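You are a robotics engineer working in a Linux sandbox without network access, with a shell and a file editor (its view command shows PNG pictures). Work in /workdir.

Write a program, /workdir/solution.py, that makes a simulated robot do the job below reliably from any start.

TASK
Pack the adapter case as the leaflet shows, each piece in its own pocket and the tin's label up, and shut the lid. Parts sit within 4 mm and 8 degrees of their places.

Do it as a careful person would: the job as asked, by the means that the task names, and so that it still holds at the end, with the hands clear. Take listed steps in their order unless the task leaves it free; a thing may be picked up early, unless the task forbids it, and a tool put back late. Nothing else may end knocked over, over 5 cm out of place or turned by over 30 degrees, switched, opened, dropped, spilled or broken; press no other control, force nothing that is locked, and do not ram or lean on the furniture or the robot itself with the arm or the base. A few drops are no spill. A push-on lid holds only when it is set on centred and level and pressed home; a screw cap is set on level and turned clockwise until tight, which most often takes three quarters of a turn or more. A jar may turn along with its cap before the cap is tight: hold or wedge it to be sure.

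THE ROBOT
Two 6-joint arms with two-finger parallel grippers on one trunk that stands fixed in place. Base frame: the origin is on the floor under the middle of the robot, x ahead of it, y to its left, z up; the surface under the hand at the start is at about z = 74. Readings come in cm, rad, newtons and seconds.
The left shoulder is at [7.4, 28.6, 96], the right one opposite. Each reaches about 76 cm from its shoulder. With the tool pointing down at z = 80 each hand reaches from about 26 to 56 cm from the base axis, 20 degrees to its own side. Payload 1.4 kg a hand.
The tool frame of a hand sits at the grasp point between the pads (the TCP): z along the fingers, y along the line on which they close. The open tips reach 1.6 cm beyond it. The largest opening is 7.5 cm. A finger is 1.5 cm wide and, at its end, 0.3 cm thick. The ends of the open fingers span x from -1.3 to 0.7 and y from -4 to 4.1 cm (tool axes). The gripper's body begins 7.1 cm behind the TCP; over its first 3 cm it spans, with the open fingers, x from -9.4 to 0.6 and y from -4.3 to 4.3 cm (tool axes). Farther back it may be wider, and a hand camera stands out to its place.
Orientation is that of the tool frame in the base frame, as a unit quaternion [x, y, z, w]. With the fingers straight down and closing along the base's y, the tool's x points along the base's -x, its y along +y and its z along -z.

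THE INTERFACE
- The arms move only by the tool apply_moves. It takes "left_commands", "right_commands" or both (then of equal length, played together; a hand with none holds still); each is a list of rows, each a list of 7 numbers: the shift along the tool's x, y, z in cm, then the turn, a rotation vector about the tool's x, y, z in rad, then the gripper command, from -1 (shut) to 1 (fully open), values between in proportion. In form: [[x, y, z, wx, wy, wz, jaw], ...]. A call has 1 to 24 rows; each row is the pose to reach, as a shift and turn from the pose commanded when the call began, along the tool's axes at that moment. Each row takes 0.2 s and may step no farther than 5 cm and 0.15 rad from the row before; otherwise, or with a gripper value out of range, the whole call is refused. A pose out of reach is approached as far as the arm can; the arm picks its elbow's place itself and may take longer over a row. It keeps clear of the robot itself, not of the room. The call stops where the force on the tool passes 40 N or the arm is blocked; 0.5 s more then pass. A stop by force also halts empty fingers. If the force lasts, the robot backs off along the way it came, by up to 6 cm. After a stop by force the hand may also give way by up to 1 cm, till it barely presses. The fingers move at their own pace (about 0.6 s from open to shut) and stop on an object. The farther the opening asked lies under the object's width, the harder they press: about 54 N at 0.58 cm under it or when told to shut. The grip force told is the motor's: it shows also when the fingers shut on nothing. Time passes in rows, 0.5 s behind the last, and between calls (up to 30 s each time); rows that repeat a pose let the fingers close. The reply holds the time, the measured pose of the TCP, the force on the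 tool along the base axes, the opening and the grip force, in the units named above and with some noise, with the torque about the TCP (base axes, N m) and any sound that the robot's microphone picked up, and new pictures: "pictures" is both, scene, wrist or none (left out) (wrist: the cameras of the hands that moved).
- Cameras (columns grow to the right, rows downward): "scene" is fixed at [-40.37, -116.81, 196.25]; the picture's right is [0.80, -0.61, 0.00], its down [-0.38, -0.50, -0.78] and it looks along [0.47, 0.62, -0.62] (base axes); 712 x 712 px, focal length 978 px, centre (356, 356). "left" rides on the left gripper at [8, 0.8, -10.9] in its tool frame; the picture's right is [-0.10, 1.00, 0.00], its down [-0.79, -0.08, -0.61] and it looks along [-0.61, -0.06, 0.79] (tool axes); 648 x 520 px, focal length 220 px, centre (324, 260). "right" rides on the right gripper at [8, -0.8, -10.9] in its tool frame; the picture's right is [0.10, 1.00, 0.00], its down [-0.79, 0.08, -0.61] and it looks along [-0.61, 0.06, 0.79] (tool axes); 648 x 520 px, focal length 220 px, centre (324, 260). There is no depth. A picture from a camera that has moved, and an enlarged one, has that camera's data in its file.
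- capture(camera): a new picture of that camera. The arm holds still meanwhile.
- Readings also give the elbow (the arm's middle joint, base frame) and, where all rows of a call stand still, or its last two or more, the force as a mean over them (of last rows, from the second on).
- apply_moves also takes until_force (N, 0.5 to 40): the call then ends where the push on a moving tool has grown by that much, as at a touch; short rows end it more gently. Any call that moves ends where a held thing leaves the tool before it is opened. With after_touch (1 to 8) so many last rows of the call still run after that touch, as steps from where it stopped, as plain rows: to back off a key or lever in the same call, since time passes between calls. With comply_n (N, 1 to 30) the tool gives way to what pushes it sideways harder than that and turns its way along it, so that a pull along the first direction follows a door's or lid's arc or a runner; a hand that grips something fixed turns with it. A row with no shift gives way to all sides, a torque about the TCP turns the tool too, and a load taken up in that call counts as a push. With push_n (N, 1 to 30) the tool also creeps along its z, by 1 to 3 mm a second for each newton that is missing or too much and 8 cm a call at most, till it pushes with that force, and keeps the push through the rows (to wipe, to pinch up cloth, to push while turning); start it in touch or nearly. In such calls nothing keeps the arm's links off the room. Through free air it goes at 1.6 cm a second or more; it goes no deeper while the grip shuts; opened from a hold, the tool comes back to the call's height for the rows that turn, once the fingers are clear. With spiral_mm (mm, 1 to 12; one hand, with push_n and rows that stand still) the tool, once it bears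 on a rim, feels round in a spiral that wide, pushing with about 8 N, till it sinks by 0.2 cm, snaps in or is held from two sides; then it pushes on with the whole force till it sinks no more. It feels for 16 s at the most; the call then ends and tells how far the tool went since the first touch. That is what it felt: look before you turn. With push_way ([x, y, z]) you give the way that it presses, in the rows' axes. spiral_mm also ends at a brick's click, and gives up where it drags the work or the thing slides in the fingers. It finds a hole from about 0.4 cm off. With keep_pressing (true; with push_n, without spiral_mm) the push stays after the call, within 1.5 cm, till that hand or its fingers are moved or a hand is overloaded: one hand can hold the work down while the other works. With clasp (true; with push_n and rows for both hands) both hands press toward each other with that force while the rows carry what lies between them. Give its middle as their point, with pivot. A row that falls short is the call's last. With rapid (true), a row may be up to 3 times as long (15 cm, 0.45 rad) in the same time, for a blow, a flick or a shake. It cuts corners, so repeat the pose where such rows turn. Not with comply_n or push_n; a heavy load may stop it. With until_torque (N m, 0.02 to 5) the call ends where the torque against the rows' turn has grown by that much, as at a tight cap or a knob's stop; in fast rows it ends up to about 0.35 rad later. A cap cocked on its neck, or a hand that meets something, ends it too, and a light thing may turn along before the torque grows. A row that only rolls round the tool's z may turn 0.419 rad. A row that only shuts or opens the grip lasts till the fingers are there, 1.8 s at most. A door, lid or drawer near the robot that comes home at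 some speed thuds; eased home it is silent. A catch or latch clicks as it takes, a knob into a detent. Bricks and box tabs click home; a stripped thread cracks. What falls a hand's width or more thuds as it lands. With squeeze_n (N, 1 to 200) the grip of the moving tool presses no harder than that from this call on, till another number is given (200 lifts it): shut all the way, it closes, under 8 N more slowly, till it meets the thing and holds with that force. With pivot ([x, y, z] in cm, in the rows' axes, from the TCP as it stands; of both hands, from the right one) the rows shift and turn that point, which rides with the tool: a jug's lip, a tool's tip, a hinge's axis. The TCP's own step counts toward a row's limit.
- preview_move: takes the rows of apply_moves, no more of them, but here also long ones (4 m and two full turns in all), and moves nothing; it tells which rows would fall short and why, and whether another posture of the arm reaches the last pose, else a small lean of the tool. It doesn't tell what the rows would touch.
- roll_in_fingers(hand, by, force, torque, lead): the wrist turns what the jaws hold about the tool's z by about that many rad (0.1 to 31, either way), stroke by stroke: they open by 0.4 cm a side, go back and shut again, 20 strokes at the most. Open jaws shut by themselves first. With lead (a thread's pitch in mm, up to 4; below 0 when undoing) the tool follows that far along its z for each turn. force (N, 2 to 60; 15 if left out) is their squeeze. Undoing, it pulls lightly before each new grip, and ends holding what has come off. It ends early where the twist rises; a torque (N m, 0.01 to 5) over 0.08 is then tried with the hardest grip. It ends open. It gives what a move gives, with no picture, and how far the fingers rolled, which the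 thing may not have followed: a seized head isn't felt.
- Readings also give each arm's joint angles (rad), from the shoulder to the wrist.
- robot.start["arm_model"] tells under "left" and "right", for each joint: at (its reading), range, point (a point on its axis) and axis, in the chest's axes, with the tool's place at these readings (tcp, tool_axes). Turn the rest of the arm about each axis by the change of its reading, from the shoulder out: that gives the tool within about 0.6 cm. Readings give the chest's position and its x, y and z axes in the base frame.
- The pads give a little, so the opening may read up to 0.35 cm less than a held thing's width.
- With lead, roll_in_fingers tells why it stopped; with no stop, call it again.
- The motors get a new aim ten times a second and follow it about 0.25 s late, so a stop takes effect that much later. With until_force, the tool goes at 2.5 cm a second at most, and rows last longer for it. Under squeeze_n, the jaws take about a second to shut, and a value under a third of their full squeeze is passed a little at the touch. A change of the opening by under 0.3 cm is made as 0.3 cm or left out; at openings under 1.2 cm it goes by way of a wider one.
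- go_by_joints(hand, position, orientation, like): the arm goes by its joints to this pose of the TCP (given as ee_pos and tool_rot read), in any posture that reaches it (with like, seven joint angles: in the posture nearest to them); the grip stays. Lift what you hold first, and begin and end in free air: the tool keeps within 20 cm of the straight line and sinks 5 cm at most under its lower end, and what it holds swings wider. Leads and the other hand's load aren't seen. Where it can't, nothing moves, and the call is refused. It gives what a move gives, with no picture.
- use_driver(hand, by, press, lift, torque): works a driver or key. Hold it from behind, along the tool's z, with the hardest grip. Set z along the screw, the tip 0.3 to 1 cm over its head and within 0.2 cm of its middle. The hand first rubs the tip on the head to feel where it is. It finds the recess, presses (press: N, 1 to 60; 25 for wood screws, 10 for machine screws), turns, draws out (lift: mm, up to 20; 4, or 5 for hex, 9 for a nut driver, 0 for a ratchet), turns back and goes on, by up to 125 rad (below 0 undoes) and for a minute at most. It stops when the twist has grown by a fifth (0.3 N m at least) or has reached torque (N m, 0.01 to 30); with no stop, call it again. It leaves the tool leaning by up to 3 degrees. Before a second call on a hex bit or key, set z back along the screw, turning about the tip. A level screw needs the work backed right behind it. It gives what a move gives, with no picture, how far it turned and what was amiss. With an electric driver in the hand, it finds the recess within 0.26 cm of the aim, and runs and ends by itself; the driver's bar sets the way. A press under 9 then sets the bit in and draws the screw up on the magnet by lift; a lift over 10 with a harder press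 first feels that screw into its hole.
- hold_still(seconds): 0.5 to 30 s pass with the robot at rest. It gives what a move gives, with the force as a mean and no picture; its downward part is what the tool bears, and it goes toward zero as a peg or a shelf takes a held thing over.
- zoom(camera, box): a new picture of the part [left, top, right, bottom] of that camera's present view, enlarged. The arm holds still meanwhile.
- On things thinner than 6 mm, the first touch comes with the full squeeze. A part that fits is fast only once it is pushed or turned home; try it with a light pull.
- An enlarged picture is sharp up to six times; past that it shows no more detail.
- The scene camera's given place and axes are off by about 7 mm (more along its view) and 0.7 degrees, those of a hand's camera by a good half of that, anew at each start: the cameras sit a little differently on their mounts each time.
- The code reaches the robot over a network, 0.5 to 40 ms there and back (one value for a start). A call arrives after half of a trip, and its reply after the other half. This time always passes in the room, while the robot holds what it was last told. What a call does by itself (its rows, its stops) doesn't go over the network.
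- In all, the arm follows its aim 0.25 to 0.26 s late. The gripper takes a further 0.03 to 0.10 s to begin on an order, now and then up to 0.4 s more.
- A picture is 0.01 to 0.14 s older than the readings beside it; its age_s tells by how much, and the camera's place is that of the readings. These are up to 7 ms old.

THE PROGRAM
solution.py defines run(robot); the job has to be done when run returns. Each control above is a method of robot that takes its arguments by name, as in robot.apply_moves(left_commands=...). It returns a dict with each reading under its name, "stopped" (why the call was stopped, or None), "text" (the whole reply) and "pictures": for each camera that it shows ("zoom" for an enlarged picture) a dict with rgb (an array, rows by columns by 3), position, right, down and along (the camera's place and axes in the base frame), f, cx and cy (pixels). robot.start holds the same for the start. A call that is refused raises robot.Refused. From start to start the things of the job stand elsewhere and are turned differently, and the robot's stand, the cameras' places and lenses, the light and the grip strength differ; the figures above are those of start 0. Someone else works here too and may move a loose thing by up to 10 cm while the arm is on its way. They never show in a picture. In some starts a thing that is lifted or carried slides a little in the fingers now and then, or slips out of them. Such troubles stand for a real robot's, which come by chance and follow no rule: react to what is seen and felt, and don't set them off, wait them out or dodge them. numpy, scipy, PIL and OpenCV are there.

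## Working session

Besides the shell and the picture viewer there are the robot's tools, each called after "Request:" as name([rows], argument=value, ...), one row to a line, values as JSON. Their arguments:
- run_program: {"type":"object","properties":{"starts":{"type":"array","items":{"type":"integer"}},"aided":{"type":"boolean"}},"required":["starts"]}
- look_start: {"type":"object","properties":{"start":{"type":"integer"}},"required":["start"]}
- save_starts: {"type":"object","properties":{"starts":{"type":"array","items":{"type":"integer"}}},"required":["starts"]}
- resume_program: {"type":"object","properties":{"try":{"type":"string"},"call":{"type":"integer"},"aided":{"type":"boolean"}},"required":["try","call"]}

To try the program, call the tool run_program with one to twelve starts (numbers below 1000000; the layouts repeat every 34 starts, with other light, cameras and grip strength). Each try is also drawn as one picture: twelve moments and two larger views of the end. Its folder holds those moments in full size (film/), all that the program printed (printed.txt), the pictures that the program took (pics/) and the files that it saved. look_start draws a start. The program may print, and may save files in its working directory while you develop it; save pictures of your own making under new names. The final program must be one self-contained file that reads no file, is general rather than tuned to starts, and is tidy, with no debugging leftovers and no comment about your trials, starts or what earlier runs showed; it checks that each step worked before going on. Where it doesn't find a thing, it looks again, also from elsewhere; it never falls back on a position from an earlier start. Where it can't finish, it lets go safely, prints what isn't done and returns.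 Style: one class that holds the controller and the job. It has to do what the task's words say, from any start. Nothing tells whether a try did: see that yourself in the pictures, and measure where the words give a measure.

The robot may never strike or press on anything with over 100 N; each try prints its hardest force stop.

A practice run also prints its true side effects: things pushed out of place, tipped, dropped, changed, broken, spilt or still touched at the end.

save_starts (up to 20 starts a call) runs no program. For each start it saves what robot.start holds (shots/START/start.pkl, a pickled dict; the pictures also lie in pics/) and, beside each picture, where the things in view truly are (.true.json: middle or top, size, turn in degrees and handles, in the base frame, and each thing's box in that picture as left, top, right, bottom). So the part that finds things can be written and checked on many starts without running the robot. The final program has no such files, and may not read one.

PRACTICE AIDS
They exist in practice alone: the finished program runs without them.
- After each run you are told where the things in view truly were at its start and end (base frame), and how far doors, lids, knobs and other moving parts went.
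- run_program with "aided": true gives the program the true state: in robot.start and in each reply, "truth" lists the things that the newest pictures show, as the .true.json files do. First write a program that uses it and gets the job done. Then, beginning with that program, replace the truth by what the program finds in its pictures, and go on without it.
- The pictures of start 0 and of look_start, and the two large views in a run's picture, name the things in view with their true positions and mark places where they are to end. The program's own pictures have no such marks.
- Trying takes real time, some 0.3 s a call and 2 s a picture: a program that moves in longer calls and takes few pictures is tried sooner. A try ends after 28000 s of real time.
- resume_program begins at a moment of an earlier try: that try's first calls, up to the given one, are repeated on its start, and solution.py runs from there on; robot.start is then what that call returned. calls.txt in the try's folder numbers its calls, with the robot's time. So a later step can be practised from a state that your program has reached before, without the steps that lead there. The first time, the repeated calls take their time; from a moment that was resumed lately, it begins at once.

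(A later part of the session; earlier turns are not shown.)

```bash
cd /workdir/dev; cat src/a_head.py src/b_init.py
```

```text
"""Pack the adapter case as its leaflet shows and shut the lid.

Lengths are in cm and poses are 4x4 matrices. The arms' readings are off by degrees, so the
errors of joints and camera mounts are learnt from views of the case, and each grasp and each
insertion is steered by what the hand's own camera sees.
"""
from contextlib import suppress
from copy import copy
from heapq import heappop, heappush
from itertools import chain, islice, product
from operator import attrgetter
from types import SimpleNamespace as Record

import cv2
import numpy as np
from numpy.linalg import inv, norm
from scipy.ndimage import map_coordinates
from scipy.optimize import least_squares
from scipy.spatial.transform import Rotation

TABLE = 74.0
JOINT_LOW = np.array([-2.52, -0.60, 0.50, -1.47, 0.10, -2.00])
JOINT_HIGH = np.array([2.95, 2.00, 2.98, 1.47, 3.04, 2.00])
MAX_OPENING = 7.5
FINGERTIP = 1.6
SQUEEZE = 30.0
TILTS = np.radians([0, 8, -8, 15, -15, 22, -22, 29, -29, 35, 40, 44, 48, 51, 54])
LYING_TILTS = np.radians([-40, -43, -46, -52, -60, -75, -90, -105, 57, 60, 64, 75, 90, 105, 120, 130])
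STANDING_TILTS = np.radians([-32, 53])
SPINS = np.radians(np.arange(0, 360, 7.5))
STAND_OFF = 3.2
HOVER = 0.55
WIDE_CIRCLES, NARROW_CIRCLES = 0.6, 0.3
LIKELY, SURE = 0.33, 0.45  # shares of a piece's outline that agree with a picture

# The case's frame: origin in the middle of its underside, y toward the hinge.
FOAM, RIM, CHAMFER = 2.3, 2.6, 0.18
CASE_BOX = ((-11.5, -7.5, 0.0), (11.5, 7.5, RIM - 0.2))
CASE_ROOM = ((-11.5, -7.5, -1.0), (11.5, 7.5, 12.0))
GYRATION = 8.0  # the radius at which the bench's friction acts on the case
INNER_WALLS = (11.06, 7.07)
HINGE = (0.0, 7.55, 2.6)
LID_BOX = ((-11.5, -15.2, 0.0), (11.5, 0.0, 3.7))
LID_HOLLOW = ((-10.6, -14.8, -9.0), (10.6, -0.6, 2.5))
BEHIND_LID = ((-14.0, 12.0, 0.0), (14.0, 25.0, 4.0))
LID_OPEN, LID_UPRIGHT = np.radians([105, 76])
POCKETS = np.array([  # x, y, radius, height of the floor
    (-6.8, 3.0, 3.05, 1.05), (-6.8, -3.7, 2.55, 1.05),
    (-1.2, 3.6, 1.04, 0.9), (1.9, 3.6, 1.19, 0.9), (5.3, 3.6, 1.34, 0.9), (8.9, 3.6, 1.49, 0.9),
    (-1.4, -3.6, 0.735, 0.9), (1.8, -3.6, 0.735, 0.9), (7.4, -3.4, 2.655, 1.05)])
DOT_ROW, DOT_RADIUS = 1.2, 0.465
LEAFLET_BOX = ((-21.0, 0.0, 0.0), (21.0, 5.0, 29.7))
LEAFLET_LEAN = np.radians(27)
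CELL = 0.4
BENCH = np.stack(np.meshgrid(np.arange(4, 108, CELL), np.arange(-62, 66, CELL), [TABLE], indexing='ij'), -1)[:, :, 0]
WORK_AREA = ((16, -51), (80, 57))
MAT_COLOUR = np.float32([0.46, 0.65, 0.50])
SHELF_BOX = ((-9.0, -45.5, 80.0), (15.2, 45.5, 86.7))
UPPER_ARM_BOX = ((-6.5, -6.5, -8.0), (6.5, 6.5, 26.0))
DRAWS = np.random.default_rng(0).normal(size=(500, 6))


def mirrored(upper):
    return upper + [(radius, -z) for radius, z in upper[::-1]]


def tube(radius, bore, top, chamfer):
    return mirrored([(radius, top - 0.085), (radius - 0.08, top), (bore + chamfer, top), (bore, top - chamfer)])


def hub(radius, top):
    return [(radius, top - 0.11), (radius - 0.095, top), (radius - 0.6, top), (radius - 0.6, top - 0.5),
            (0.9, top - 0.5), (0.9, -top), (radius - 0.05, -top), (radius, 0.05 - top)]


ADAPTER = mirrored([(1.1, 0.35), (0.89, 0.5), (0.6, 0.5), (0.7, 0.7), (0.7, 1.96), (0.62, 2.1), (0.24, 2.1)])
TIN = [(2.6, 0.4), (2.6, 1.18), (2.5, 1.3), (2.3, 1.3), (0, 1.3), (0, -1.3), (2.48, -1.3), (2.55, -1.22), (2.55, 0.4)]
# In the leaflet's order: name, colour, pocket, radius and height above the middle where it is gripped,
# and the section (radius, height above the middle) that it is turned to.
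PIECES = (
    ('large ring', 'white', 0, 3.0, 0.72, tube(3.0, 2.3, 1.1, 0.1)),
    ('small ring', 'white', 1, 2.5, 0.72, tube(2.5, 1.8, 1.1, 0.1)),
    ('large hub', 'dark', 0, 2.25, 1.1, hub(2.235, 2.1)),
    ('small hub', 'dark', 1, 1.75, 1.0, hub(1.725, 1.9)),
    ('red sleeve', 'red', 2, 1.0, 0.6, tube(1.0, 0.7, 1.6, 0.05)),
    ('yellow sleeve', 'yellow', 3, 1.15, 0.6, tube(1.15, 0.85, 1.6, 0.05)),
    ('purple sleeve', 'purple', 4, 1.3, 0.6, tube(1.3, 1.0, 1.6, 0.05)),
    ('blue sleeve', 'blue', 5, 1.45, 0.6, tube(1.45, 1.15, 1.6, 0.05)),
    ('first adapter', 'brass', 6, 0.7, 1.7, ADAPTER),
    ('second adapter', 'brass', 7, 0.7, 1.7, ADAPTER),
    ('tin', 'orange', 8, 2.6, 0.6, TIN))
by_score = attrgetter('score')


def turn(axis, angle):
    """Rotation(s) about the x, y or z axis (0, 1, 2)."""
    angle = np.asarray(angle, float)
    pose = np.zeros(angle.shape + (4, 4)) + np.eye(4)
    i, j = (axis + 1) % 3, (axis + 2) % 3
    pose[..., i, i] = pose[..., j, j] = np.cos(angle)
    pose[..., j, i], pose[..., i, j] = np.sin(angle), -np.sin(angle)
    return pose


def shift(*offset):
    """Translation(s), given as x, y, z or as one array."""
    offset = np.asarray(offset[0] if len(offset) == 1 else offset, float)
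    pose = np.zeros(offset.shape[:-1] + (4, 4)) + np.eye(4)
    pose[..., :3, 3] = offset
    return pose


def to_pose(vector):
    """The pose(s) of a shift and a rotation vector."""
    pose = shift(vector[..., :3])
    pose[..., :3, :3] = Rotation.from_rotvec(vector[..., 3:]).as_matrix()
    return pose


def to_vector(pose):
    """The shift and the rotation vector of pose(s)."""
    return np.concatenate([pose[..., :3, 3], Rotation.from_matrix(pose[..., :3, :3]).as_rotvec()], -1)


def apply(pose, points):
    return np.asarray(points) @ np.swapaxes(pose[..., :3, :3], -1, -2) + pose[..., None, :3, 3]


def unit(vectors):
    return vectors / (norm(vectors, axis=-1, keepdims=True) + 1e-12)


def upward(heights):
    """Vectors of these lengths along the z axis."""
    return np.outer(heights, [0, 0, 1])


def circle(count):
    """Unit vectors evenly round the z axis."""
    angle = np.linspace(0, 2 * np.pi, count, endpoint=False)
    return np.c_[np.cos(angle), np.sin(angle), 0 * angle]


def corners(low, high):
    return np.array(np.meshgrid(*zip(low, high))).reshape(3, -1).T


def gap_beyond(excess):
    """Signed distance from a solid, given by how much points exceed each of its bounds."""
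    return norm(np.maximum(excess, 0), axis=-1) + np.minimum(excess.max(-1), 0)


def box_gap(points, pose, low, high):
    local = apply(inv(pose), points)
    return gap_beyond(np.maximum(low - local, local - high))


def piece_gap(points, pose, piece):
    x, y, z = np.moveaxis(apply(inv(pose), points), -1, 0)
    return gap_beyond(np.stack([np.hypot(x, y) - piece.girth, abs(z) - piece.half], -1))


def rims(piece, margin=0.0):
    """Points round both ends of the cylinder that encloses a piece."""
    return np.vstack([circle(14) * (piece.girth + margin) + [0, 0, end * (piece.half + margin)] for end in (-1, 1)])


def within_section(points, section):
    """Whether points lie in the solid that is turned to this section."""
    radius, z = norm(points[..., :2], axis=-1)[..., None], points[..., 2:]
    (r0, z0), (r1, z1) = section.T, np.roll(section, 1, 0).T
    return (((z0 > z) != (z1 > z)) & (radius < r0 + (r1 - r0) * (z - z0) / (z1 - z0 + 1e-12))).sum(-1) % 2 == 1


def arm_frames(side, q):
    """Frames of upper arm, forearm, wrist and tool; side is 1 for right and -1 for left."""
    upper = shift(6, -30 * side, 96) @ turn(2, side * q[..., 0]) @ shift(2, 0, 0) @ turn(1, q[..., 1])
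    fore = upper @ shift(0, 0, 26.4) @ turn(1, q[..., 2])
    wrist = fore @ shift(-6, 0, 24.5) @ turn(1, q[..., 3]) @ shift(0, 0, 7.4)
    hand = wrist @ turn(0, side * (q[..., 4] - np.pi / 2)) @ turn(2, side * q[..., 5])
    return upper, fore, wrist, hand @ shift(4.4, 0, 16.63)


def arm_angles(side, tool):
    """Joint angles for tool pose(s); out of reach, the elbow's comes out beyond its limit."""
    x, y, z = np.moveaxis((tool @ [-4.4, 0, -16.63, 1])[..., :3] - [6, -30 * side, 96], -1, 0)
    heading = np.arctan2(y, x)
    local = turn(2, -heading) @ tool
    pitch = np.arctan2(local[..., 0, 2], local[..., 2, 2]) % (2 * np.pi)
    out, up = np.hypot(x, y) - 2 - 7.4 * np.sin(pitch), z - 7.4 * np.cos(pitch)
    first, second = 26.4, np.hypot(6, 24.5)
    bend = np.arccos(np.clip((out**2 + up**2 - first**2 - second**2) / (2 * first * second), -1, 1))
    shoulder = np.arctan2(out, up) - np.arctan2(second * np.sin(bend), first + second * np.cos(bend))
    elbow = bend + np.arctan2(6, 24.5)
    return np.stack([side * heading, shoulder, elbow, pitch - shoulder - elbow,
                     np.pi / 2 - side * np.arcsin(np.clip(local[..., 1, 2], -1, 1)),
                     side * np.arctan2(local[..., 1, 0], local[..., 1, 1])], -1)


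def within_limits(q):
    return ((q > JOINT_LOW) & (q < JOINT_HIGH)).all(-1)


def pointing_down(yaw, tilt):
    """Tool orientation(s): fingers down, leaning toward the heading yaw by tilt."""
    return turn(2, yaw) @ turn(1, np.pi - np.asarray(tilt))


def hand_balls(side, opening):
    """Balls (x, y, z, radius) in the tool's frame that stand for fingers, body and camera."""
    balls = []
    for z, back, thick in ((1.4, -0.7, 0.34), (0.8, -1.2, 0.42), (0.1, -1.9, 0.55), (-0.7, -2.6, 0.7),
                           (-1.7, -3.6, 1.0), (-3.0, -5.4, 1.6), (-4.9, -9.4, 2.4)):
        count = int((0.65 - back) / max(thick, 0.7)) + 1
        for x in np.linspace(0.65 - thick / 2, back + thick / 2, count):
            balls += [(x, sign * (opening + thick) / 2, z, thick / 2) for sign in (-1, 1)]
    balls += [(x, y, -7, 1.2) for x in np.linspace(-8.4, -0.4, 5) for y in (-3.3, -1.1, 1.1, 3.3)]
    balls += [(-4.4, 0, z, 3.1) for z in (-10, -13, -16, -19)]
    balls += [(x, -0.5 * side, -11, 0.7) for x in (0, 1.5, 3, 4.5, 6)]
    return np.array(balls + [(-8, 0, -9, 1.7), (8, -0.8 * side, -10.9, 1.8)])


def ramp(value, low, high):
    """0 at low and 1 at high, linear between."""
    return np.clip((value - low) / (high - low), 0, 1)


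def colour_maps(rgb):
    """For each colour of the job, how well each pixel fits it; and some plain contrasts. All in per cent."""
    hue, saturation, value = cv2.split(cv2.cvtColor(rgb, cv2.COLOR_RGB2HSV))
    red, green, blue = cv2.split(rgb)

    def tone(middle, width, strong):
        off = abs((hue - middle + 180) % 360 - 180)
        return ramp(off, width + 8, width) * ramp(saturation, strong - 0.1, strong) * ramp(value, 0.08, 0.16)

    mat = tone(133, 32, 0.18)
    light = (cv2.blur(mat * value / MAT_COLOUR[1], (61, 61)) + 0.05) / (cv2.blur(mat, (61, 61)) + 0.05)
    neutral = ramp(green / (red + 0.01), 1.2, 1.08) * ramp(saturation, 0.3, 0.2)
    maps = {'green': mat * ramp(value, 0.17, 0.25), 'red': tone(0, 12, 0.5), 'orange': tone(25, 9, 0.45),
            'yellow': tone(50, 12, 0.5), 'purple': tone(283, 24, 0.3), 'blue': tone(208, 16, 0.5),
            'brass': tone(45, 24, 0.22) * ramp(saturation, 0.8, 0.68),
            'dark': ramp(value, 0.42, 0.3) * ramp(value * saturation, 0.13, 0.08),
            'white': neutral * ramp(value / np.minimum(light, 1), 0.4, 0.5),
            'yellowness': np.minimum(red, green) - blue, 'blueness': blue - red, 'brightness': value}
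    return {name: (100 * image).round().clip(-127, 127).astype(np.int8) for name, image in maps.items()}


def tint(view, name):
    """One of a view's colour maps, on a scale of 1."""
    return view.maps[name] * np.float32(0.01)


def edge_field(rgb):
    """The direction of the edge at each pixel, as a complex number of twice its angle and of size up to 1."""
    planes = cv2.split(np.sqrt(rgb + 0.02))
    slope = sum((cv2.Sobel(plane, -1, 1, 0) + 1j * cv2.Sobel(plane, -1, 0, 1))**2 for plane in planes)
    return -slope / (abs(slope) + 0.012)


def sample(image, pixels):
    return map_coordinates(image, [pixels[..., 1], pixels[..., 0]], order=1, prefilter=False)


def edge(contrast, points, outward, tangent=None):
    """Points of an outline, across which the map called contrast falls outward (None: any change counts)."""
    outward = np.broadcast_to(outward, points.shape)
    tangent = np.cross([0, 0, 1], outward) if tangent is None else np.broadcast_to(tangent, points.shape)
    return Record(contrast=contrast, points=points, outward=outward, tangent=tangent)


def joined(edges):
    return [np.vstack([getattr(part, key) for part in edges]) for key in ('points', 'outward', 'tangent')]


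def slide(plan, pattern, reach, yaws):
    """Where on a plan of the bench a pattern, a function of its own x and y, fits best: score and pose."""
    half = int(reach / CELL)
    grid = BENCH[:2 * half + 1, :2 * half + 1] - BENCH[half, half]
    best = Record(score=-np.inf)
    for yaw in yaws:
        weights = pattern(apply(turn(2, -yaw), grid)[..., :2]).astype(np.float32)
        scores = cv2.matchTemplate(plan, weights, cv2.TM_CCORR) / weights.clip(0).sum()
        i, j = np.unravel_index(scores.argmax(), scores.shape)
        if scores[i, j] > best.score:
            best = Record(score=scores[i, j], pose=shift(BENCH[i + half, j + half]) @ turn(2, yaw))
    return best


def frame_along(axis, toward):
    """Rotation(s) with z along axis and x as near as can be to toward."""
    y = unit(np.cross(axis, toward))
    return np.stack([np.cross(y, axis), y, np.broadcast_to(axis, y.shape)], -1)


class Packer:
    """Controls the two arms and does the job."""

    def __init__(self, robot):
        self.robot = robot
        self.arms = []
        for index, (name, side) in enumerate((('left', -1), ('right', 1))):
            tool = self.read_tool(robot.start, name)
            q = arm_angles(side, tool)
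            self.arms.append(Record(
                name=name, side=side, aim=tool, q=q, home=q, home_point=tool[:3, 3],
                opening=robot.start[name + '_opening'], jaw=1.0, held=None, gain=1.0, case_views=0, tried=[],
                mount=inv(tool) @ self.read_camera(robot.start['pictures'][name]),
                errors=slice(4 + 15 * index, 19 + 15 * index)))
        # The estimate: the case's x, y, z and yaw; then for each arm the errors of its joints,
        # of the tool's place in the starting posture, and of the camera's mount.
        self.estimate = np.r_[45, 0, TABLE, 0, np.zeros(30)]
        arm_spread = [0.015] * 3 + [0.05] * 3 + [0.4] * 3 + [0.35] * 3 + [0.007] * 3
        self.covariance = np.diag(np.r_[30, 30, 0.1, 3, arm_spread, arm_spread] ** 2)
        self.case_known = False
        self.lid_angle = LID_OPEN
        self.clicked = False
        self.leaflet = None
        self.pieces = []
        for name, colour, pocket, radius, waist, section in PIECES:
            girth, half = np.max(section, 0)
            self.pieces.append(Record(
                name=name, colour=colour, pocket=pocket, radius=radius, waist=waist, section=np.array(section),
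                girth=girth, half=half, flank=min(girth, radius + 0.25), safe_lean=0.5 * np.arctan2(radius, half),
                pose=None, seat=None, last_seen=None))

    # ---- What is known of the robot and the bench ----

    @staticmethod
    def read_tool(reply, name):
        pose = shift(reply[name + '_ee_pos'])
        pose[:3, :3] = Rotation.from_quat(reply[name + '_tool_rot']).as_matrix()
        return pose

    @staticmethod
    def read_camera(picture):
        pose = shift(picture['position'])
        axes = np.c_[picture['right'], picture['down'], picture['along']]
        pose[:3, :3] = Rotation.from_matrix(axes).as_matrix()
        return pose

    def errors(self, arm, estimate=None):
        """How far the arm's joints, its base and its camera's mount are off."""
        joints, point, mount = np.split((self.estimate if estimate is None else estimate)[arm.errors], [6, 9])
        return joints, arm.home_point + point - arm_frames(arm.side, arm.home + joints)[-1][:3, 3], mount

    def frames(self, arm, q, estimate=None):
        """The true frames of the arm's links when its joints read q."""
        joints, base, _ = self.errors(arm, estimate)
        return [shift(base) @ frame for frame in arm_frames(arm.side, q + joints)]

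    def solve(self, arm, tool):
        """The joint readings at which the tool truly has the given pose(s)."""
        joints, base, _ = self.errors(arm)
        return arm_angles(arm.side, shift(-base) @ tool) - joints

    def tool(self, arm):
        return self.frames(arm, arm.q)[-1]

    def mount(self, arm, estimate=None):
        """The camera's pose in the tool's frame."""
        return arm.mount @ to_pose(self.errors(arm, estimate)[2])

    def camera(self, view, estimate=None):
        return self.frames(view.arm, view.q, estimate)[-1] @ self.mount(view.arm, estimate)

    def case(self, estimate=None):
        estimate = self.estimate if estimate is None else estimate
        return shift(estimate[:3]) @ turn(2, estimate[3])

    def lid(self, angle=None):
        return self.case() @ shift(HINGE) @ turn(0, -(self.lid_angle if angle is None else angle))

    def place_of(self, piece):
        """The pose of a piece that lies on the bench or in the case, else None."""
        return piece.pose if piece.seat is None else self.case() @ piece.seat

    def in_case(self, pose):
        return box_gap(pose[None, :3, 3], self.case(), *CASE_ROOM)[0] < 0

    def supposing(self, **state):
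        """A twin for planning, in which some of what is known is replaced."""
        twin = copy(self)
        vars(twin).update(state)
        return twin

    def learn(self, misfit):
        """Blend a measurement, given as its misfit in standard deviations, into the estimate."""
        root = np.linalg.cholesky(self.covariance)
        result = least_squares(lambda step: np.r_[misfit(self.estimate + root @ step), step],
                               np.zeros(len(root)), method='lm')
        return (self.estimate + root @ result.x, root @ inv(result.jac.T @ result.jac) @ root.T,
                2 * result.cost)
```

```bash
cd /workdir/dev; cat src/c_move.py src/d_see.py
```

```text
    # ---- Keeping clear ----

    def balls(self, arm, q, opening, load=None):
        """Centres and radii of balls that cover the arm at joint angles q, and a load in its hand."""
        upper, fore, wrist, tool = self.frames(arm, q)
        hand = hand_balls(arm.side, opening)
        if load:
            hand = np.vstack([hand, np.pad(apply(load.pose, rims(load.piece)), ((0, 0), (0, 1)))])
        parts = ((tool, hand), (upper, np.array([(0, 0, z, 4.0) for z in (12, 19, 26)])),
                 (fore, np.array([(-6, 0, z, 3.3) for z in (6, 10, 14, 18, 21)])),
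                 (wrist, np.array([(0, 0, -7.4, 4), (0, 0, -4, 3.7), (-3.5, 0, 0, 3.3), (-6, 0, 0, 3.3)])))
        return (np.concatenate([apply(frame, part[:, :3]) for frame, part in parts], -2),
                np.concatenate([part[:, 3] for _, part in parts]))

    def clearance(self, arm, q, opening, skip=None, load=None, lid=True, alone=False, surfaces=True):
        """For each row of joint angles, the room to spare between the arm and all known things.

        Left out on request: the piece skip, the lid, the other arm (alone), and how close the very
        tips of the fingers come to bench and case, short of touching them (surfaces).
        """
        points, radii = self.balls(arm, q, opening, load)
        gap = points[..., 2] - TABLE
        if self.case_known:
            gap = np.minimum(gap, box_gap(points, self.case(), *CASE_BOX))
        if not surfaces:
            gap += 2 * (gap > radii + 0.05) * (radii < 0.3)
        gap = np.minimum(gap, box_gap(points, np.eye(4), *SHELF_BOX) - 1.8)
        hand, upper_arm = radii < 3.2, self.frames(arm, q)[0]
        gap[..., hand] = np.minimum(gap[..., hand], box_gap(points[..., hand, :], upper_arm, *UPPER_ARM_BOX))
        if self.leaflet is not None:
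            gap = np.minimum(gap, box_gap(points, self.leaflet, *LEAFLET_BOX) - 1)
        if self.case_known and lid:
            gap = np.minimum(gap, self.lid_gap(points, self.lid()))
        low = points[..., 2] - radii < TABLE + 8
        near, nearest = points[low], gap[low]
        for piece in self.pieces:
            pose = self.place_of(piece)
            if piece is not skip and pose is not None:
                doubt = 0.3 if piece.seat is None else 0
                nearest = np.minimum(nearest, piece_gap(near, pose, piece) - doubt)
        gap[low] = nearest
        room = (gap - radii - np.where(radii < 0.4, 0.1, 0.5)).min(-1)
        if alone:
            return room
        other = self.other(arm)
        centres, sizes = self.balls(other, other.q, other.opening)
        large, mine = sizes > 1.5, radii > 1.1
        apart = norm(points[..., mine, None, :] - centres[large], axis=-1) - sizes[large] - radii[mine, None]
        return np.minimum(room, apart.min((-1, -2)) - 3)

    @staticmethod
    def lid_gap(points, lid):
        return np.minimum(box_gap(points, lid, *LID_BOX),
                          box_gap(points, lid, (-7.8, -15.6, -1.3), (7.8, -15.0, 1.2)))

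    def other(self, arm):
        return self.arms[arm is self.arms[0]]

    def route(self, arm, goal):
        """The shortest free path found to the joint angles goal, as a list of joint angles, or None."""
        ends = np.array([arm.q, goal])
        tools = self.frames(arm, ends)[-1]
        opening = arm.opening if arm.held else (arm.jaw + 1) / 2 * MAX_OPENING
        room = self.clearance(arm, ends, opening, load=arm.held)

        def spare(q, growth):
            """The room beyond what is wanted, which grows with the distance from the ends."""
            wanted = (room - 0.25 + growth * self.stretch(arm, q[:, None], ends)).min(1).clip(max=1.5)
            return self.clearance(arm, q, opening, load=arm.held) - wanted

        lifted = [shift(0, 0, up) @ tools @ shift(0, 0, -back) for up in (2, 4, 7, 11, 16, 21) for back in (0, 5, 11)]
        high = [(heading, shoulder, 1.55 - shoulder, 1.35, np.pi / 2, ends[:, 5].mean())
                for heading in np.linspace(*ends[:, 0], 5) for shoulder in (0.1, 0.6)]
        for count, growth in ((0, 0.15), (60, 0.15), (250, 0.04)):
            scattered = ends[:, None] + DRAWS[:count] * np.geomspace(0.03, 0.4, count)[:, None] * [0.7, 1, 1, 1, 1, 1]
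            nodes = np.vstack([self.solve(arm, np.vstack(lifted)), high, *scattered])
            nodes = np.vstack([ends, nodes[within_limits(nodes) & (spare(nodes, growth) > 0)]])
            lengths = self.stretch(arm, nodes[:, None], nodes)
            queue, waiting = [(0, 0, [0, 0])], set(range(len(nodes)))
            while queue:
                _, cost, path = heappop(queue)
                last, node = path[-2:]
                if node not in waiting:
                    continue
                leg = np.linspace(nodes[last], nodes[node], int(lengths[last, node] / 1.5) + 3)
                if spare(leg[1::5], growth).min() < 0 or spare(leg, growth).min() < 0:
                    continue
                if node == 1:
                    return nodes[path[1:]]
                waiting.remove(node)
                for other in waiting:
                    total = cost + lengths[node, other] + 2
                    heappush(queue, (total + 1.5 * lengths[other, 1], total, path + [other]))
        return None

    @staticmethod
    def stretch(arm, q, other_q):
        """About how far (cm) parts of the hand move between two sets of joint angles."""
        apart = arm_frames(arm.side, q)[-1] - arm_frames(arm.side, other_q)[-1]
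        return norm(apart[..., :3, 3], axis=-1) + 14 * norm(q - other_q, axis=-1)

    # ---- Moving ----

    def send(self, arm, poses, **options):
        """Command these poses as the rows of one call. False if the arm was stopped, fell short or leant."""
        rows = [[*map(float, row), arm.jaw] for row in to_vector(inv(arm.aim) @ np.array(poses))]
        reply = self.robot.apply_moves(**{arm.name + '_commands': rows}, **options)
        arm.q = arm_angles(arm.side, self.read_tool(reply, arm.name))
        arm.opening = reply[arm.name + '_opening']
        self.clicked |= 'click' in reply['text']
        lost = arm.held and arm.opening < 2 * arm.held.piece.radius - 0.7
        if lost:
            arm.held.piece.last_seen, arm.held = self.tool(arm)[:3, 3], None
        arm.aim = poses[-1]
        cut_short = reply['stopped'] or 'out of reach' in reply['text'] or 'leant on' in reply['text']
        if cut_short or 'push_n' in options:
            self.aim_anew(arm, reply)
        return not (cut_short or lost)

    def aim_anew(self, arm, reply):
        """Where a call has left the commanded pose in doubt, command the measured one outright."""
        arm.aim = self.read_tool(reply, arm.name)
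        position, orientation, joints = (reply[arm.name + key] for key in ('_ee_pos', '_tool_rot', '_joint angles'))
        with suppress(self.robot.Refused):
            self.robot.go_by_joints(hand=arm.name, position=position, orientation=orientation, like=joints)

    def follow(self, arm, path, step=4.0):
        """Pass through the joint angles of path, easing in and out, at most step cm a row."""
        aim = arm_angles(arm.side, arm.aim)
        path = path[1:] + np.clip(aim - path[0], -0.035, 0.035)
        path = np.vstack([aim, path.clip(JOINT_LOW - 0.05, JOINT_HIGH + 0.05)])
        q = np.vstack([np.linspace(a, b, 40) for a, b in zip(path, path[1:])])
        tools = arm_frames(arm.side, q)[-1]
        moves = to_vector(inv(tools[:-1]) @ tools[1:])
        cost = np.maximum(norm(moves[:, :3], axis=1) / step, norm(moves[:, 3:], axis=1) / 0.12)
        along = np.r_[0, np.cumsum(cost + 1e-9)]
        calls = int(along[-1] / 15) + 1
        time = np.linspace(0, 1, int(1.5 * along[-1] / calls) + 2)[1:]
        for call in range(calls):
            at = (call + time**2 * (3 - 2 * time)) * along[-1] / calls
            rows = np.array([np.interp(at, along, joint) for joint in q.T]).T
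            if not self.send(arm, arm_frames(arm.side, rows)[-1]):
                return False
        return True

    def glide(self, arm, pose, step=1.0):
        """A short, straight move of the tool."""
        return self.follow(arm, [arm.q, self.solve(arm, pose)], step)

    def steer(self, arm, pose, tolerance):
        """A glide with corrections for the joints' friction, till the tool is within tolerance sideways."""
        for _ in range(5):
            if not self.glide(arm, pose):
                return False
            if norm((pose - self.tool(arm))[:3, 3] * [1, 1, 0.3]) < tolerance:
                break
        return True

    def wiggle(self, arm, radius, move=(0, 0, 0), sink=0.0):
        """Shift the hand, then sink it, all in dwindling circles: they loosen the joints' friction."""
        time = np.linspace(0, 1, 25)[1:, None]
        circles = np.resize(circle(7), (24, 3)) * radius * np.minimum(8 * time, (1 - time) * 8 / 7)
        way = ramp(time, 0, 0.2) * move + ramp(time, 0.15, 0.65) * [0, 0, -sink]
        return self.send(arm, shift(way + circles) @ arm.aim)

    def rise(self, arm, height=STAND_OFF):
        return self.glide(arm, shift(0, 0, height) @ self.tool(arm))

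    def travel(self, arm, pose):
        """Take the tool to pose by a free path. False if there is none or the move was stopped."""
        path = self.route(arm, self.solve(arm, pose))
        return path is not None and self.follow(arm, path)

    def set_opening(self, arm, opening, **options):
        arm.jaw = float(np.clip(2 * opening / MAX_OPENING - 1, -1, 1))
        return self.send(arm, [arm.aim], **options)

    def park(self, arm):
        """Fold the arm out to its own side, clear of the bench and of the other arm."""
        pose = shift(26, -44 * arm.side, 100) @ pointing_down(-0.6 * arm.side, 0)
        return norm(self.tool(arm)[:3, 3] - pose[:3, 3]) < 4 or self.travel(arm, pose)

    def engage(self, arm, pose):
        """Take the tool to pose, with the other arm out of the way."""
        return self.park(self.other(arm)) and self.travel(arm, pose)

    # ---- Pictures ----

    def shoot(self, arm, boxes):
        """A view made of enlarged parts of the hand camera's picture that lie side by side."""
        pictures = [self.robot.zoom(camera=arm.name, box=[int(edge) for edge in box])['pictures']['zoom']
                    for box in boxes]
        first = pictures[0]
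        arm.q = arm_angles(arm.side, self.read_camera(first) @ inv(arm.mount))
        return self.develop(arm, [picture['rgb'] for picture in pictures], first['f'],
                            np.array([first['cx'], first['cy']]) - 0.5)

    @staticmethod
    def develop(arm, tiles, f, centre):
        """A view of these tiles, with exposure and colour cast evened out by the green mat."""
        tiles = [cv2.GaussianBlur(tile.astype(np.float32) / 255, (0, 0), 0.8) for tile in tiles]
        for left, right in zip(tiles, tiles[1:]):
            right *= np.median((left[:, -1] + 0.01) / (right[:, 0] + 0.01))
        rgb = np.hstack(tiles)
        few = rgb[::4, ::4].reshape(-1, 3)
        mat = few[(few[:, 1] > 1.15 * few[:, 0]) & (few[:, 1] > 1.08 * few[:, 2]) & (few[:, 1] > 0.3)]
        if len(mat) > 0.1 * len(few):
            arm.gain = MAT_COLOUR / np.median(mat, 0)
        return Record(arm=arm, q=arm.q, opening=arm.opening, f=f, centre=centre, shape=rgb.shape[:2],
                      rgb=rgb, maps=colour_maps(rgb * arm.gain))

    def look_wide(self, arm):
        """A view of the picture's upper half; the gripper fills the lower one. Only its colour maps are kept."""
        height, width = self.robot.start['pictures'][arm.name]['rgb'].shape[:2]
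        view = self.shoot(arm, [(left, 0, left + width // 2, height // 2) for left in (0, width // 2)])
        del view.rgb
        return view

    def look_at(self, arm, point, reach):
        """A view that takes in everything within reach of a point."""
        lens = self.robot.start['pictures'][arm.name]
        size = np.array(lens['rgb'].shape[1::-1])
        x, y, z = apply(inv(self.tool(arm) @ self.mount(arm)), [point])[0]
        z = max(z, 1.0)
        box = size * np.clip(2 * reach * lens['f'] / z / size[1], 1 / 6, 1 / 1.5)
        corner = np.clip(np.array([x, y]) / z * lens['f'] + (lens['cx'], lens['cy']) - box / 2, 0, size - box)
        view = self.shoot(arm, [np.r_[corner, corner + box]])
        view.field = edge_field(view.rgb)
        return view

    @staticmethod
    def project(view, pose, points):
        """Pixels of points given in a frame whose pose in the camera's frame is pose."""
        seen = apply(pose, points)
        return seen[..., :2] / np.maximum(seen[..., 2:], 0.5) * view.f + view.centre

    def silhouette(self, view, pose, points):
        """A mask of what the convex solid round these points covers; its part behind the camera is cut off."""
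        seen = apply(pose, points)
        ahead, behind = seen[seen[:, 2] > 1, None], seen[seen[:, 2] <= 1]
        cut = ahead + (behind - ahead) * (1 - ahead[..., 2:]) / (behind - ahead)[..., 2:]
        pixels = self.project(view, np.eye(4), np.concatenate([ahead, cut], 1).reshape(-1, 3))
        mask = np.zeros(view.shape, np.uint8)
        if len(pixels):
            cv2.fillConvexPoly(mask, cv2.convexHull(pixels.astype(np.int32)), 1)
        return mask > 0

    def open_sight(self, view, lid=True, leaflet=True, pieces=()):
        """A mask of the picture: 1 where neither gripper, lid, leaflet nor one of these pieces is in the way."""
        arm = view.arm
        from_tool, from_base = inv(self.mount(arm)), inv(self.camera(view))
        finger = np.array([(x, view.opening / 2 + y, z) for z, back, thick in ((1.7, -0.7, 0.4), (-5, -9.4, 2.6))
                           for x in (0.7, back) for y in (-0.05, thick)])
        solids = [(from_tool, finger), (from_tool, finger * [1, -1, 1]),
                  (from_tool, corners((-9.4, -4.6, -9), (0.8, 4.6, -5)))]
        if lid and self.case_known:
            solids.append((from_base @ self.lid(), corners((-11.7, -15.7, -0.3), (11.7, 0, 3.9))))
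        if leaflet and self.leaflet is not None:
            solids.append((from_base @ self.leaflet, corners((-21, 0, 1), (21, 0.5, 29.7))))
        for piece in pieces:
            if arm.held and arm.held.piece is piece:
                solids.append((from_tool @ arm.held.pose, rims(piece, 0.15)))
            elif self.place_of(piece) is not None:
                solids.append((from_base @ self.place_of(piece), rims(piece, 0.15)))
        mask = np.zeros(view.shape, np.float32)
        mask[2:-2, 2:-2] = 1
        for pose, points in solids:
            mask[self.silhouette(view, pose, points)] = 0
        return mask

    def agreement(self, view, poses, edges, sight, blur):
        """For each pose in the camera's frame, how much of the edges runs within blur (cm) of the picture's."""
        points, _, tangent = joined(edges)
        pixels = self.project(view, poses, points)
        along = unit(self.project(view, poses, points + 0.01 * tangent) - pixels) @ [1, 1j]
        size = blur * view.f / norm(poses[0, :3, 3])
        field = [cv2.GaussianBlur(part, (0, 0), size) * sight for part in (view.field.real, view.field.imag)]
        match = sample(field[0], pixels) * (along**2).real + sample(field[1], pixels) * (along**2).imag
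        return match.sum(-1) / (sample(sight, pixels).sum(-1) + 0.15 * len(points))

    def hunt(self, view, guess, outline, spread, sight):
        """The pose within about spread of guess at which an outline agrees best with the picture, with a score."""
        middle, root = np.zeros(6), np.eye(6)
        for blur in (0.14, 0.1, 0.07, 0.05, 0.035, 0.02):
            steps = np.vstack([middle, middle + DRAWS @ root.T])
            poses = guess @ to_pose(steps * spread)
            scores = self.agreement(view, poses, outline(inv(poses[0])[:3, 3]), sight, blur)
            best = np.argsort(0.002 * (steps**2).sum(1) - scores)[:24]
            middle, root = steps[best[:8]].mean(0), np.linalg.cholesky(np.cov(steps[best].T) + 1e-4 * np.eye(6))
        return Record(pose=poses[best[0]], score=scores[best[0]])

    def fit_outline(self, view, guess, outline, widths, spread, sight):
        """Refine guess, a thing's pose in the camera's frame, till its outline lies on the picture's edges.

        outline(eye) lists the edges that show from there, widths are how far (cm) they are sought in
        each round, and spread is how far the guess may be off along and about each axis.
        """
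        step, across = np.zeros(6), np.linspace(-1, 1, 25)
        for width in widths:
            pose = guess @ to_pose(step * spread)
            edges = outline(inv(pose)[:3, 3])
            points, outward, tangent = joined(edges)
            pixels = self.project(view, pose, points)
            normal = unit(self.project(view, pose, points + 0.01 * tangent) - pixels)[:, ::-1] * [1, -1]
            normal *= np.sign(((self.project(view, pose, points + 0.01 * outward) - pixels) * normal).sum(1))[:, None]
            reach = np.maximum(width * view.f / np.maximum(apply(pose, points)[:, 2], 1), 2.5)[:, None]
            probes = pixels[:, None] + (reach * across)[..., None] * normal[:, None]
            half = (np.maximum(reach / 12, 1) * normal)[:, None]
            cuts = np.cumsum([len(part.points) for part in edges])[:-1]
            fall = np.vstack([self.fall(view, part.contrast, inner, outer) for part, inner, outer
                              in zip(edges, np.split(probes - half, cuts), np.split(probes + half, cuts))])
            rows, best = np.arange(len(points)), (fall * (1 - 0.4 * across**2)).argmax(1).clip(1, 23)
            before, peak, after = (fall[rows, best + k] for k in (-1, 0, 1))
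            offset = across[best] + np.clip((before - after) / (before - 2 * peak + after - 1e-9) / 2, -1, 1) / 12
            shown = sample(sight, probes[:, [8, 12, 16]]).min(1) > 0.9
            found = shown & (peak > 0.03) & (abs(offset) < 0.9)
            goal = (pixels + reach * offset[:, None] * normal)[found]

            def miss(step):
                off = self.project(view, guess @ to_pose(step * spread), points[found]) - goal
                return 5 * (off * normal[found]).sum(1) / reach[found, 0]

            def misfit(step):
                off = miss(step)
                return np.r_[0.5 * np.sign(off) * np.sqrt(np.log1p(off**2)), step]

            result = least_squares(misfit, step, method='lm', xtol=1e-4, ftol=1e-4)
            step = result.x
        matched = (abs(miss(step)) < 1.8).sum()
        return Record(pose=guess @ to_pose(step * spread), matched=matched, share=matched / max(shown.sum(), 1),
                      covariance=inv(result.jac.T @ result.jac) * np.outer(spread, spread))

    @staticmethod
    def fall(view, contrast, inner, outer):
        if contrast is None:
            return norm([sample(plane, inner) - sample(plane, outer) for plane in cv2.split(view.rgb)], axis=0)
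        return np.subtract(*sample(tint(view, contrast), np.array([inner, outer])))
```

```bash
cd /workdir/dev; cat src/e_case.py src/f_pieces.py
```

```text
    # ---- Finding the case, and learning the robot's errors from it ----

    def empty_pockets(self):
        filled = {piece.pocket for piece in self.pieces if piece.seat is not None}
        return [pocket for index, pocket in enumerate(POCKETS) if index not in filled]

    def case_outline(self, eye):
        """The edges of the yellow floors, the coloured dots and the blue walls, seen from eye."""
        edges = []
        for x, y, radius, floor in self.empty_pockets():
            out = circle(int(16 + 10 * radius))
            rims = ((floor, radius), (FOAM - CHAMFER, radius), (FOAM, radius + CHAMFER))
            for z, size in rims:
                points, shown = [x, y, z] + size * out, np.ones(len(out), bool)
                for other_z, other_size in rims:
                    if other_z != z:
                        crossing = points + (eye - points) * (other_z - z) / (eye[2] - z)
                        shown &= norm(crossing[:, :2] - [x, y], axis=1) < other_size - 0.1 * (floor in (z, other_z))
                edges.append(edge('yellowness', points[shown], out[shown]))
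        for x in POCKETS[2:6, 0]:
            edges.append(edge('brightness', [x, DOT_ROW, FOAM] + DOT_RADIUS * circle(20), circle(20)))
        for out in circle(4).round():
            along, distance = np.cross([0, 0, 1], out), abs(out[:2]) @ INNER_WALLS
            extent = abs(along[:2]) @ INNER_WALLS - 1
            points = out * distance + np.outer(np.arange(-extent, extent, 0.5), along)
            if abs(eye @ out - distance) > 0.5:
                edges.append(edge('blueness', points + [0, 0, FOAM if eye @ out < distance else RIM], -out))
        return edges

    def flatten(self, view, colours, height, lid):
        """The view's colour maps as a plan of the bench at this height; 0 where nothing shows."""
        pixels = self.project(view, inv(self.camera(view)), BENCH + [0, 0, height])
        sight = self.open_sight(view, lid)
        return cv2.GaussianBlur(np.dstack([sample(tint(view, name) * sight, pixels) for name in colours]), (0, 0), 1)

    def spot_case(self, view):
        """The case's rough pose in a view, with a score."""
        def pattern(local):
            beyond = (abs(local) - INNER_WALLS).max(-1)
            weights = np.zeros(beyond.shape + (4,))
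            weights[beyond < 1.8] = 0, -0.6, 0, 0.2
            weights[beyond < 0.6] = -1, 0, 1.5, -0.3
            weights[beyond < 0] = -0.7, 0.6, -0.5, -1
            for pockets, weight in ((POCKETS, 0), (self.empty_pockets(), (2, 0, -1, -1))):
                for pocket in pockets:
                    weights[norm(local - pocket[:2], axis=-1) < pocket[2]] = weight
            return weights

        yaws = self.estimate[3] + np.radians(np.arange(-40, 41, 5) if self.case_known else np.arange(0, 360, 6))
        return slide(self.flatten(view, ('yellow', 'dark', 'blue', 'green'), FOAM, False), pattern, 14.5, yaws)

    def sight_case(self, view):
        """The case's pose in the camera's frame, or None. What is seen goes into the estimate."""
        from_base, widths = inv(self.camera(view)), (1.6, 1.2, 0.9, 0.6, 0.35, 0.2, 0.12)
        if view.arm.case_views >= 2:
            sight = self.open_sight(view, pieces=self.pieces)
            for offset in (np.zeros(3), *1.3 * circle(6)):
                fit = self.fit_outline(view, from_base @ shift(offset) @ self.case(), self.case_outline, widths[2:],
                                       np.array([0.8, 0.8, 0.4, 0.012, 0.012, 0.05]), sight)
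                if fit.matched >= (35 if offset.any() else 12) and fit.share > 0.65 + 3.5 / fit.matched:
                    return self.note_case(view, fit)
        spot = self.spot_case(view)
        if spot.score > 0.22:
            sight = self.open_sight(view, lid=False, pieces=[view.arm.held.piece] if view.arm.held else [])
            fit = self.fit_outline(view, from_base @ spot.pose, self.case_outline, widths,
                                   np.array([2, 2, 2, 0.07, 0.07, 0.1]), sight)
            if fit.matched >= 90 and fit.share > 0.65:
                return self.note_case(view, fit)
        return None

    def note_case(self, view, fit):
        """Learn from a fit of the case and give its pose. If it is far from the estimate, the case was moved."""
        wrist = (inv(self.mount(view.arm) @ fit.pose) @ [0, 0, -16, 1])[:3]
        play = np.diag([0.12] * 3 + [0.005] * 3)
        play[:3, 3:] = np.cross(wrist, play[3:, 3:]).T
        weight = inv(np.linalg.cholesky(fit.covariance + play @ play.T))

        def misfit(estimate):
            return weight @ to_vector(inv(self.camera(view, estimate) @ fit.pose) @ self.case(estimate))

        outcome = self.learn(misfit) if self.case_known else None
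        if outcome is None or outcome[2] > 45:
            seen, free = self.camera(view) @ fit.pose, [0, 1, 3]
            self.estimate[free] = seen[0, 3], seen[1, 3], np.arctan2(seen[1, 0], seen[0, 0])
            self.covariance[free, :] = self.covariance[:, free] = 0
            self.covariance[free, free] = 100, 100, 1
            outcome = self.learn(misfit)
        self.estimate, self.covariance, _ = outcome
        self.case_known = True
        view.arm.case_views += 1
        return fit.pose

    def sight_fingertips(self, views):
        """Learn how the camera sits on the hand from where the tips show in views with one opening."""
        view, arm = views[0], views[0].arm
        brightest = np.max([tint(other, 'brightness') for other in views], 0)
        tips = np.array([(0.7, sign * (view.opening / 2 + 0.15), FINGERTIP - 0.3) for sign in (-1, 1)])
        _, blobs = cv2.connectedComponents((brightest < 0.36).astype(np.uint8))
        seen = []
        for column, _ in self.project(view, inv(arm.mount), tips):
            rows, columns = np.nonzero(np.isin(blobs, blobs[-1, blobs[-1] > 0]))
            near = abs(columns - column) < 0.14 * view.f
            if not near.any():
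                return
            top = near & (rows < rows[near].min() + 4)
            seen.append((columns[top].mean(), rows[near].min() - 0.5))
        estimate, covariance, misfit = self.learn(
            lambda estimate: (self.project(view, inv(self.mount(arm, estimate)), tips) - seen).ravel() / 0.7)
        if misfit < 40:
            self.estimate, self.covariance = estimate, covariance

    def sight_lid(self, view):
        """Note the angle at which the lid's shell covers most blue, least mat and foam. Past upright it falls open."""
        sight = self.open_sight(view, lid=False)
        blue, green, dark = (tint(view, name) for name in ('blue', 'green', 'dark'))

        def score(lid):
            whole = self.silhouette(view, lid, corners(*LID_BOX))
            inside = self.silhouette(view, lid, corners(*LID_HOLLOW) * [1, 1, 0]) & (inv(lid)[2, 3] < 0)
            return (sight * (whole * (blue - green) + (whole & ~inside) * (blue - dark - 0.3))).sum()

        angles = np.arange(0, LID_OPEN, np.radians(1))
        angle = angles[np.argmax([score(lid) for lid in inv(self.camera(view)) @ self.lid(angles)])]
        self.lid_angle = LID_OPEN if angle > np.pi / 2 else angle

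    # ---- Finding the leaflet and the pieces ----

    def find_leaflet(self, scene, views):
        """The leaflet's board, known by the line where its white foot meets the green mat.

        The scene camera's picture fills in what the hands' views don't show.
        """
        def pattern(local):
            along, behind = abs(local[..., 0]), local[..., 1]
            weights = np.where((along < 21) & (behind > 0), 1.0, -1.0) * (abs(behind) < 2) * (along < 24)
            return np.dstack([weights, -weights])

        stand = Record(q=None, opening=None, gain=1.0)
        overview = self.develop(stand, [scene['rgb']], scene['f'], (scene['cx'], scene['cy']))
        pixels = self.project(overview, inv(self.read_camera(scene)), BENCH)
        plans = np.dstack([sample(tint(overview, name), pixels) for name in ('white', 'green')]) * np.float32(0.6)
        plans += sum(self.flatten(view, ('white', 'green'), 0, True) for view in views)
        plans[BENCH[..., 0] < 42] = 0
        spot = slide(plans / (plans.sum(-1, keepdims=True) + 0.3), pattern, 24, np.radians(np.arange(-135, -44, 1.5)))
        if spot.score > 0.25:
            self.leaflet = spot.pose @ turn(0, -LEAFLET_LEAN)

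    @staticmethod
    def probes(piece):
        """Points that show a piece's colour and points just beyond it, seen from +x +z."""
        top, ring = np.array([0, 0, piece.half]), circle(12)
        if piece.colour == 'white':
            beside = np.vstack([ring * (piece.radius + 0.45), ring * (piece.radius - 1.15)])
            return ring * (piece.radius - 0.35) + top, beside + top
        if piece.colour == 'orange':
            return ring * (piece.radius - 0.7) + top, ring * (piece.radius + 0.3) + top
        front, around = ring[[-2, -1, 0, 1, 2]] * (piece.radius - 0.15), ring * (piece.radius + 0.5)
        inside = [front + level * top for level in (-0.8, 0, 0.8)] + [ring[3:10] * (piece.radius - 0.2) + top]
        return np.vstack(inside), np.vstack([around[np.r_[-3:4]] - top, around[3:10] + top])

    def likeness(self, view, sight, piece, middles, axis):
        """How well the view shows the piece at each of these middles, and how much it could tell there."""
        camera = self.camera(view)
        from_base, colour = inv(camera), tint(view, piece.colour)
        inside, outside = self.probes(piece)
        toward = camera[:3, 3] - middles
        pixels = self.project(view, from_base, middles + [0, 0, axis[2] * piece.half])
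        weight = sample(sight, pixels) * (view.f / 14 / norm(toward, axis=1)).clip(0, 1.5) ** 2
        size = max(int(2.2 * piece.radius * view.f / norm(toward, axis=1).min()), 3)
        near = (weight > 0) & (sample(cv2.blur(colour, (size, size)), pixels) > 0.03)
        ends = np.where((toward[near] @ axis)[:, None] < 0, -axis, axis)
        turned = np.swapaxes(frame_along(ends, toward[near]), 1, 2)

        def share(image, points):
            where = self.project(view, from_base, middles[near, None] + points @ turned)
            shown = sample(sight, where)
            return (sample(image, where) * shown).sum(1) / (shown.sum(1) + 0.5), shown.mean(1)

        score = np.zeros(len(middles))
        own, shown = share(colour, inside)
        score[near] = own * (0.75 + 0.25 * share(tint(view, 'green'), outside)[0]) - share(colour, outside)[0]
        weight[near] *= shown**2
        return score, weight

    @staticmethod
    def postures(piece):
        """The ways a piece can rest on a level surface, standing first. A lying one has its y axis level."""
        lying = shift(0, 0, piece.flank) @ turn(2, np.radians(np.arange(0, 180, 22.5))) @ turn(1, np.pi / 2)
        return [shift(0, 0, piece.half)] + list(lying) * int(piece.half > 0.7 * piece.radius)

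    def vacant(self, piece, middles):
        """For each of these middles, whether the other pieces leave room for the piece there."""
        free = np.ones(len(middles), bool)
        for other in self.pieces:
            if other is not piece and other is not self.ring_round(piece) and self.place_of(other) is not None:
                apart = norm(middles[:, :2] - self.place_of(other)[:2, 3], axis=1)
                free &= apart > other.radius + max(piece.radius - 0.7, 0.6)
        return free

    def spot_piece(self, views, piece, posture, around=None, reach=0.0, on_foam=False):
        """The place that looks most like the piece resting there in this posture, with a score."""
        cell = 0.3 if around is None else min(0.3, reach / 15)
        low, high = WORK_AREA if around is None else (around[:2] - reach, around[:2] + reach)
        axes = *map(np.arange, low, high, (cell, cell)), [TABLE + on_foam * FOAM + posture[2, 3]]
        grid = np.stack(np.meshgrid(*axes, indexing='ij'), -1)[:, :, 0]
        middles = grid.reshape(-1, 3)
        beside = box_gap(middles, self.case(), *CASE_ROOM)
        free = (beside < 0 if on_foam else beside > piece.radius - 0.7) & self.vacant(piece, middles)
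        sharp, wide, total = np.zeros((3,) + grid.shape[:2])
        for view in views:
            score, weight = (part.reshape(total.shape) for part in
                             self.likeness(view, self.open_sight(view), piece, middles, posture[:3, 2]))
            sharp += weight * score
            wide += weight * cv2.dilate(score, np.ones((3, 3)))
            total += weight
        scores = np.where(free.reshape(total.shape), (wide + 0.2 * sharp) / (1.2 * total + 0.15), -1)
        at = np.unravel_index(scores.argmax(), scores.shape)
        return Record(score=scores[at], pose=shift(grid[at] - posture[:3, 3]) @ posture)

    @staticmethod
    def piece_outline(piece, eye, sunk=0.0):
        """The rims and flanks of a piece that show from eye, but for its sunk foot and an adapter's hexagon."""
        parts, out = [], circle(40)
        for (radius, z), (next_radius, next_z) in zip(piece.section, np.roll(piece.section, -1, 0)):
            if 0 < radius < piece.radius + 0.25:
                every = 1 if radius > 0.5 else 3
                parts.append(edge(None, out[::every] * radius + [0, 0, z], out[::every]))
                if radius == next_radius and abs(next_z - z) > 0.7 and norm(eye[:2]) > radius:
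                    for side in (-1, 1):
                        angle = np.arctan2(eye[1], eye[0]) + side * np.arccos(radius / norm(eye[:2]))
                        normal = turn(2, angle)[:3, 0]
                        line = upward(np.arange(min(z, next_z) + 0.1, max(z, next_z), 0.2))
                        parts.append(edge(None, line + normal * (radius + 0.002), normal, [0, 0, 1]))
        points, outward, tangent = joined(parts)
        rays = points[:, None] + unit(eye - points)[:, None] * np.r_[0.03, 0.08, 0.15:6:0.2][:, None]
        shown = ~within_section(rays, piece.section).any(1) & (points[:, 2] + piece.half > sunk - 0.2)
        return [edge(None, points[shown], outward[shown], tangent[shown])]

    def fit_piece(self, view, piece, guess, spread, sunk=0.0):
        """A piece's exact pose in the camera's frame, within about spread of guess, with a score."""
        def outline(eye):
            return self.piece_outline(piece, eye, sunk)

        sight = self.open_sight(view, lid=False, leaflet=False)
        found = self.hunt(view, guess, outline, np.array(spread), sight)
        found.pose = self.fit_outline(view, found.pose, outline, (0.05, 0.035), np.array(spread), sight).pose
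        return found

    @staticmethod
    def clarity(piece, pose):
        """How well a piece can show at this pose in the camera's frame: an adapter's flanks mirror the mat."""
        return 1 - 0.28 * (piece.colour == 'brass') * ramp(abs(unit(inv(pose)[:3, 3])[2]), 0.5, 0.25)

    def sight_piece(self, arm, piece, pose):
        """Look closely for a loose piece at or near pose, also in other postures: its pose, with a score."""
        view, on_foam = self.look_at(arm, pose[:3, 3], piece.radius + 3), self.in_case(pose)
        camera = self.camera(view)

        def fit(guess):
            lean = 0.1 if on_foam else 0.008 if guess[2, 2] > 0.999 else 0.05
            leeway = (lean, lean) if guess[2, 2] > 0.5 else (0.15, max(lean, 0.03))
            found = self.fit_piece(view, piece, inv(camera) @ guess, (0.35, 0.35, 0.3 + 0.3 * on_foam, *leeway, 1e-4))
            found.score /= self.clarity(piece, inv(camera) @ guess)
            return found

        fits, postures = [fit(pose)], self.postures(piece)
        for group in (postures[:1], postures[1:]):
            spots = [self.spot_piece([view], piece, posture, pose[:3, 3], 2.5, on_foam) for posture in group]
            fits += [fit(spot.pose) for spot in spots if spot.score > 0.15]
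            best = max(fits, key=by_score)
            if best.score > SURE:
                break
        return Record(score=best.score, pose=camera @ best.pose, view=view)

    def sight_held(self, view, sunk=0.0):
        """Note how the piece sits in the hand; it may have slid or swung between the fingers."""
        held, mount = view.arm.held, self.mount(view.arm)
        best, guess = Record(score=0, pose=None), inv(mount) @ held.pose
        rounds = (0.15, 0.02, 0.27 * self.clarity(held.piece, guess)), (0.45, 0.12, 0.36), (0.8, 0.4, 0.38)
        for slid, swung, least in rounds[:2 if sunk > 0 else 3]:
            fit = self.fit_piece(view, held.piece, guess, (slid, 0.05, slid, 0.004, swung, 1e-4), sunk)
            if fit.score > max(best.score + 0.1, least):
                best = fit
            if best.score > SURE:
                break
        if best.pose is not None:
            held.pose = mount @ best.pose
        return best.pose is not None
```

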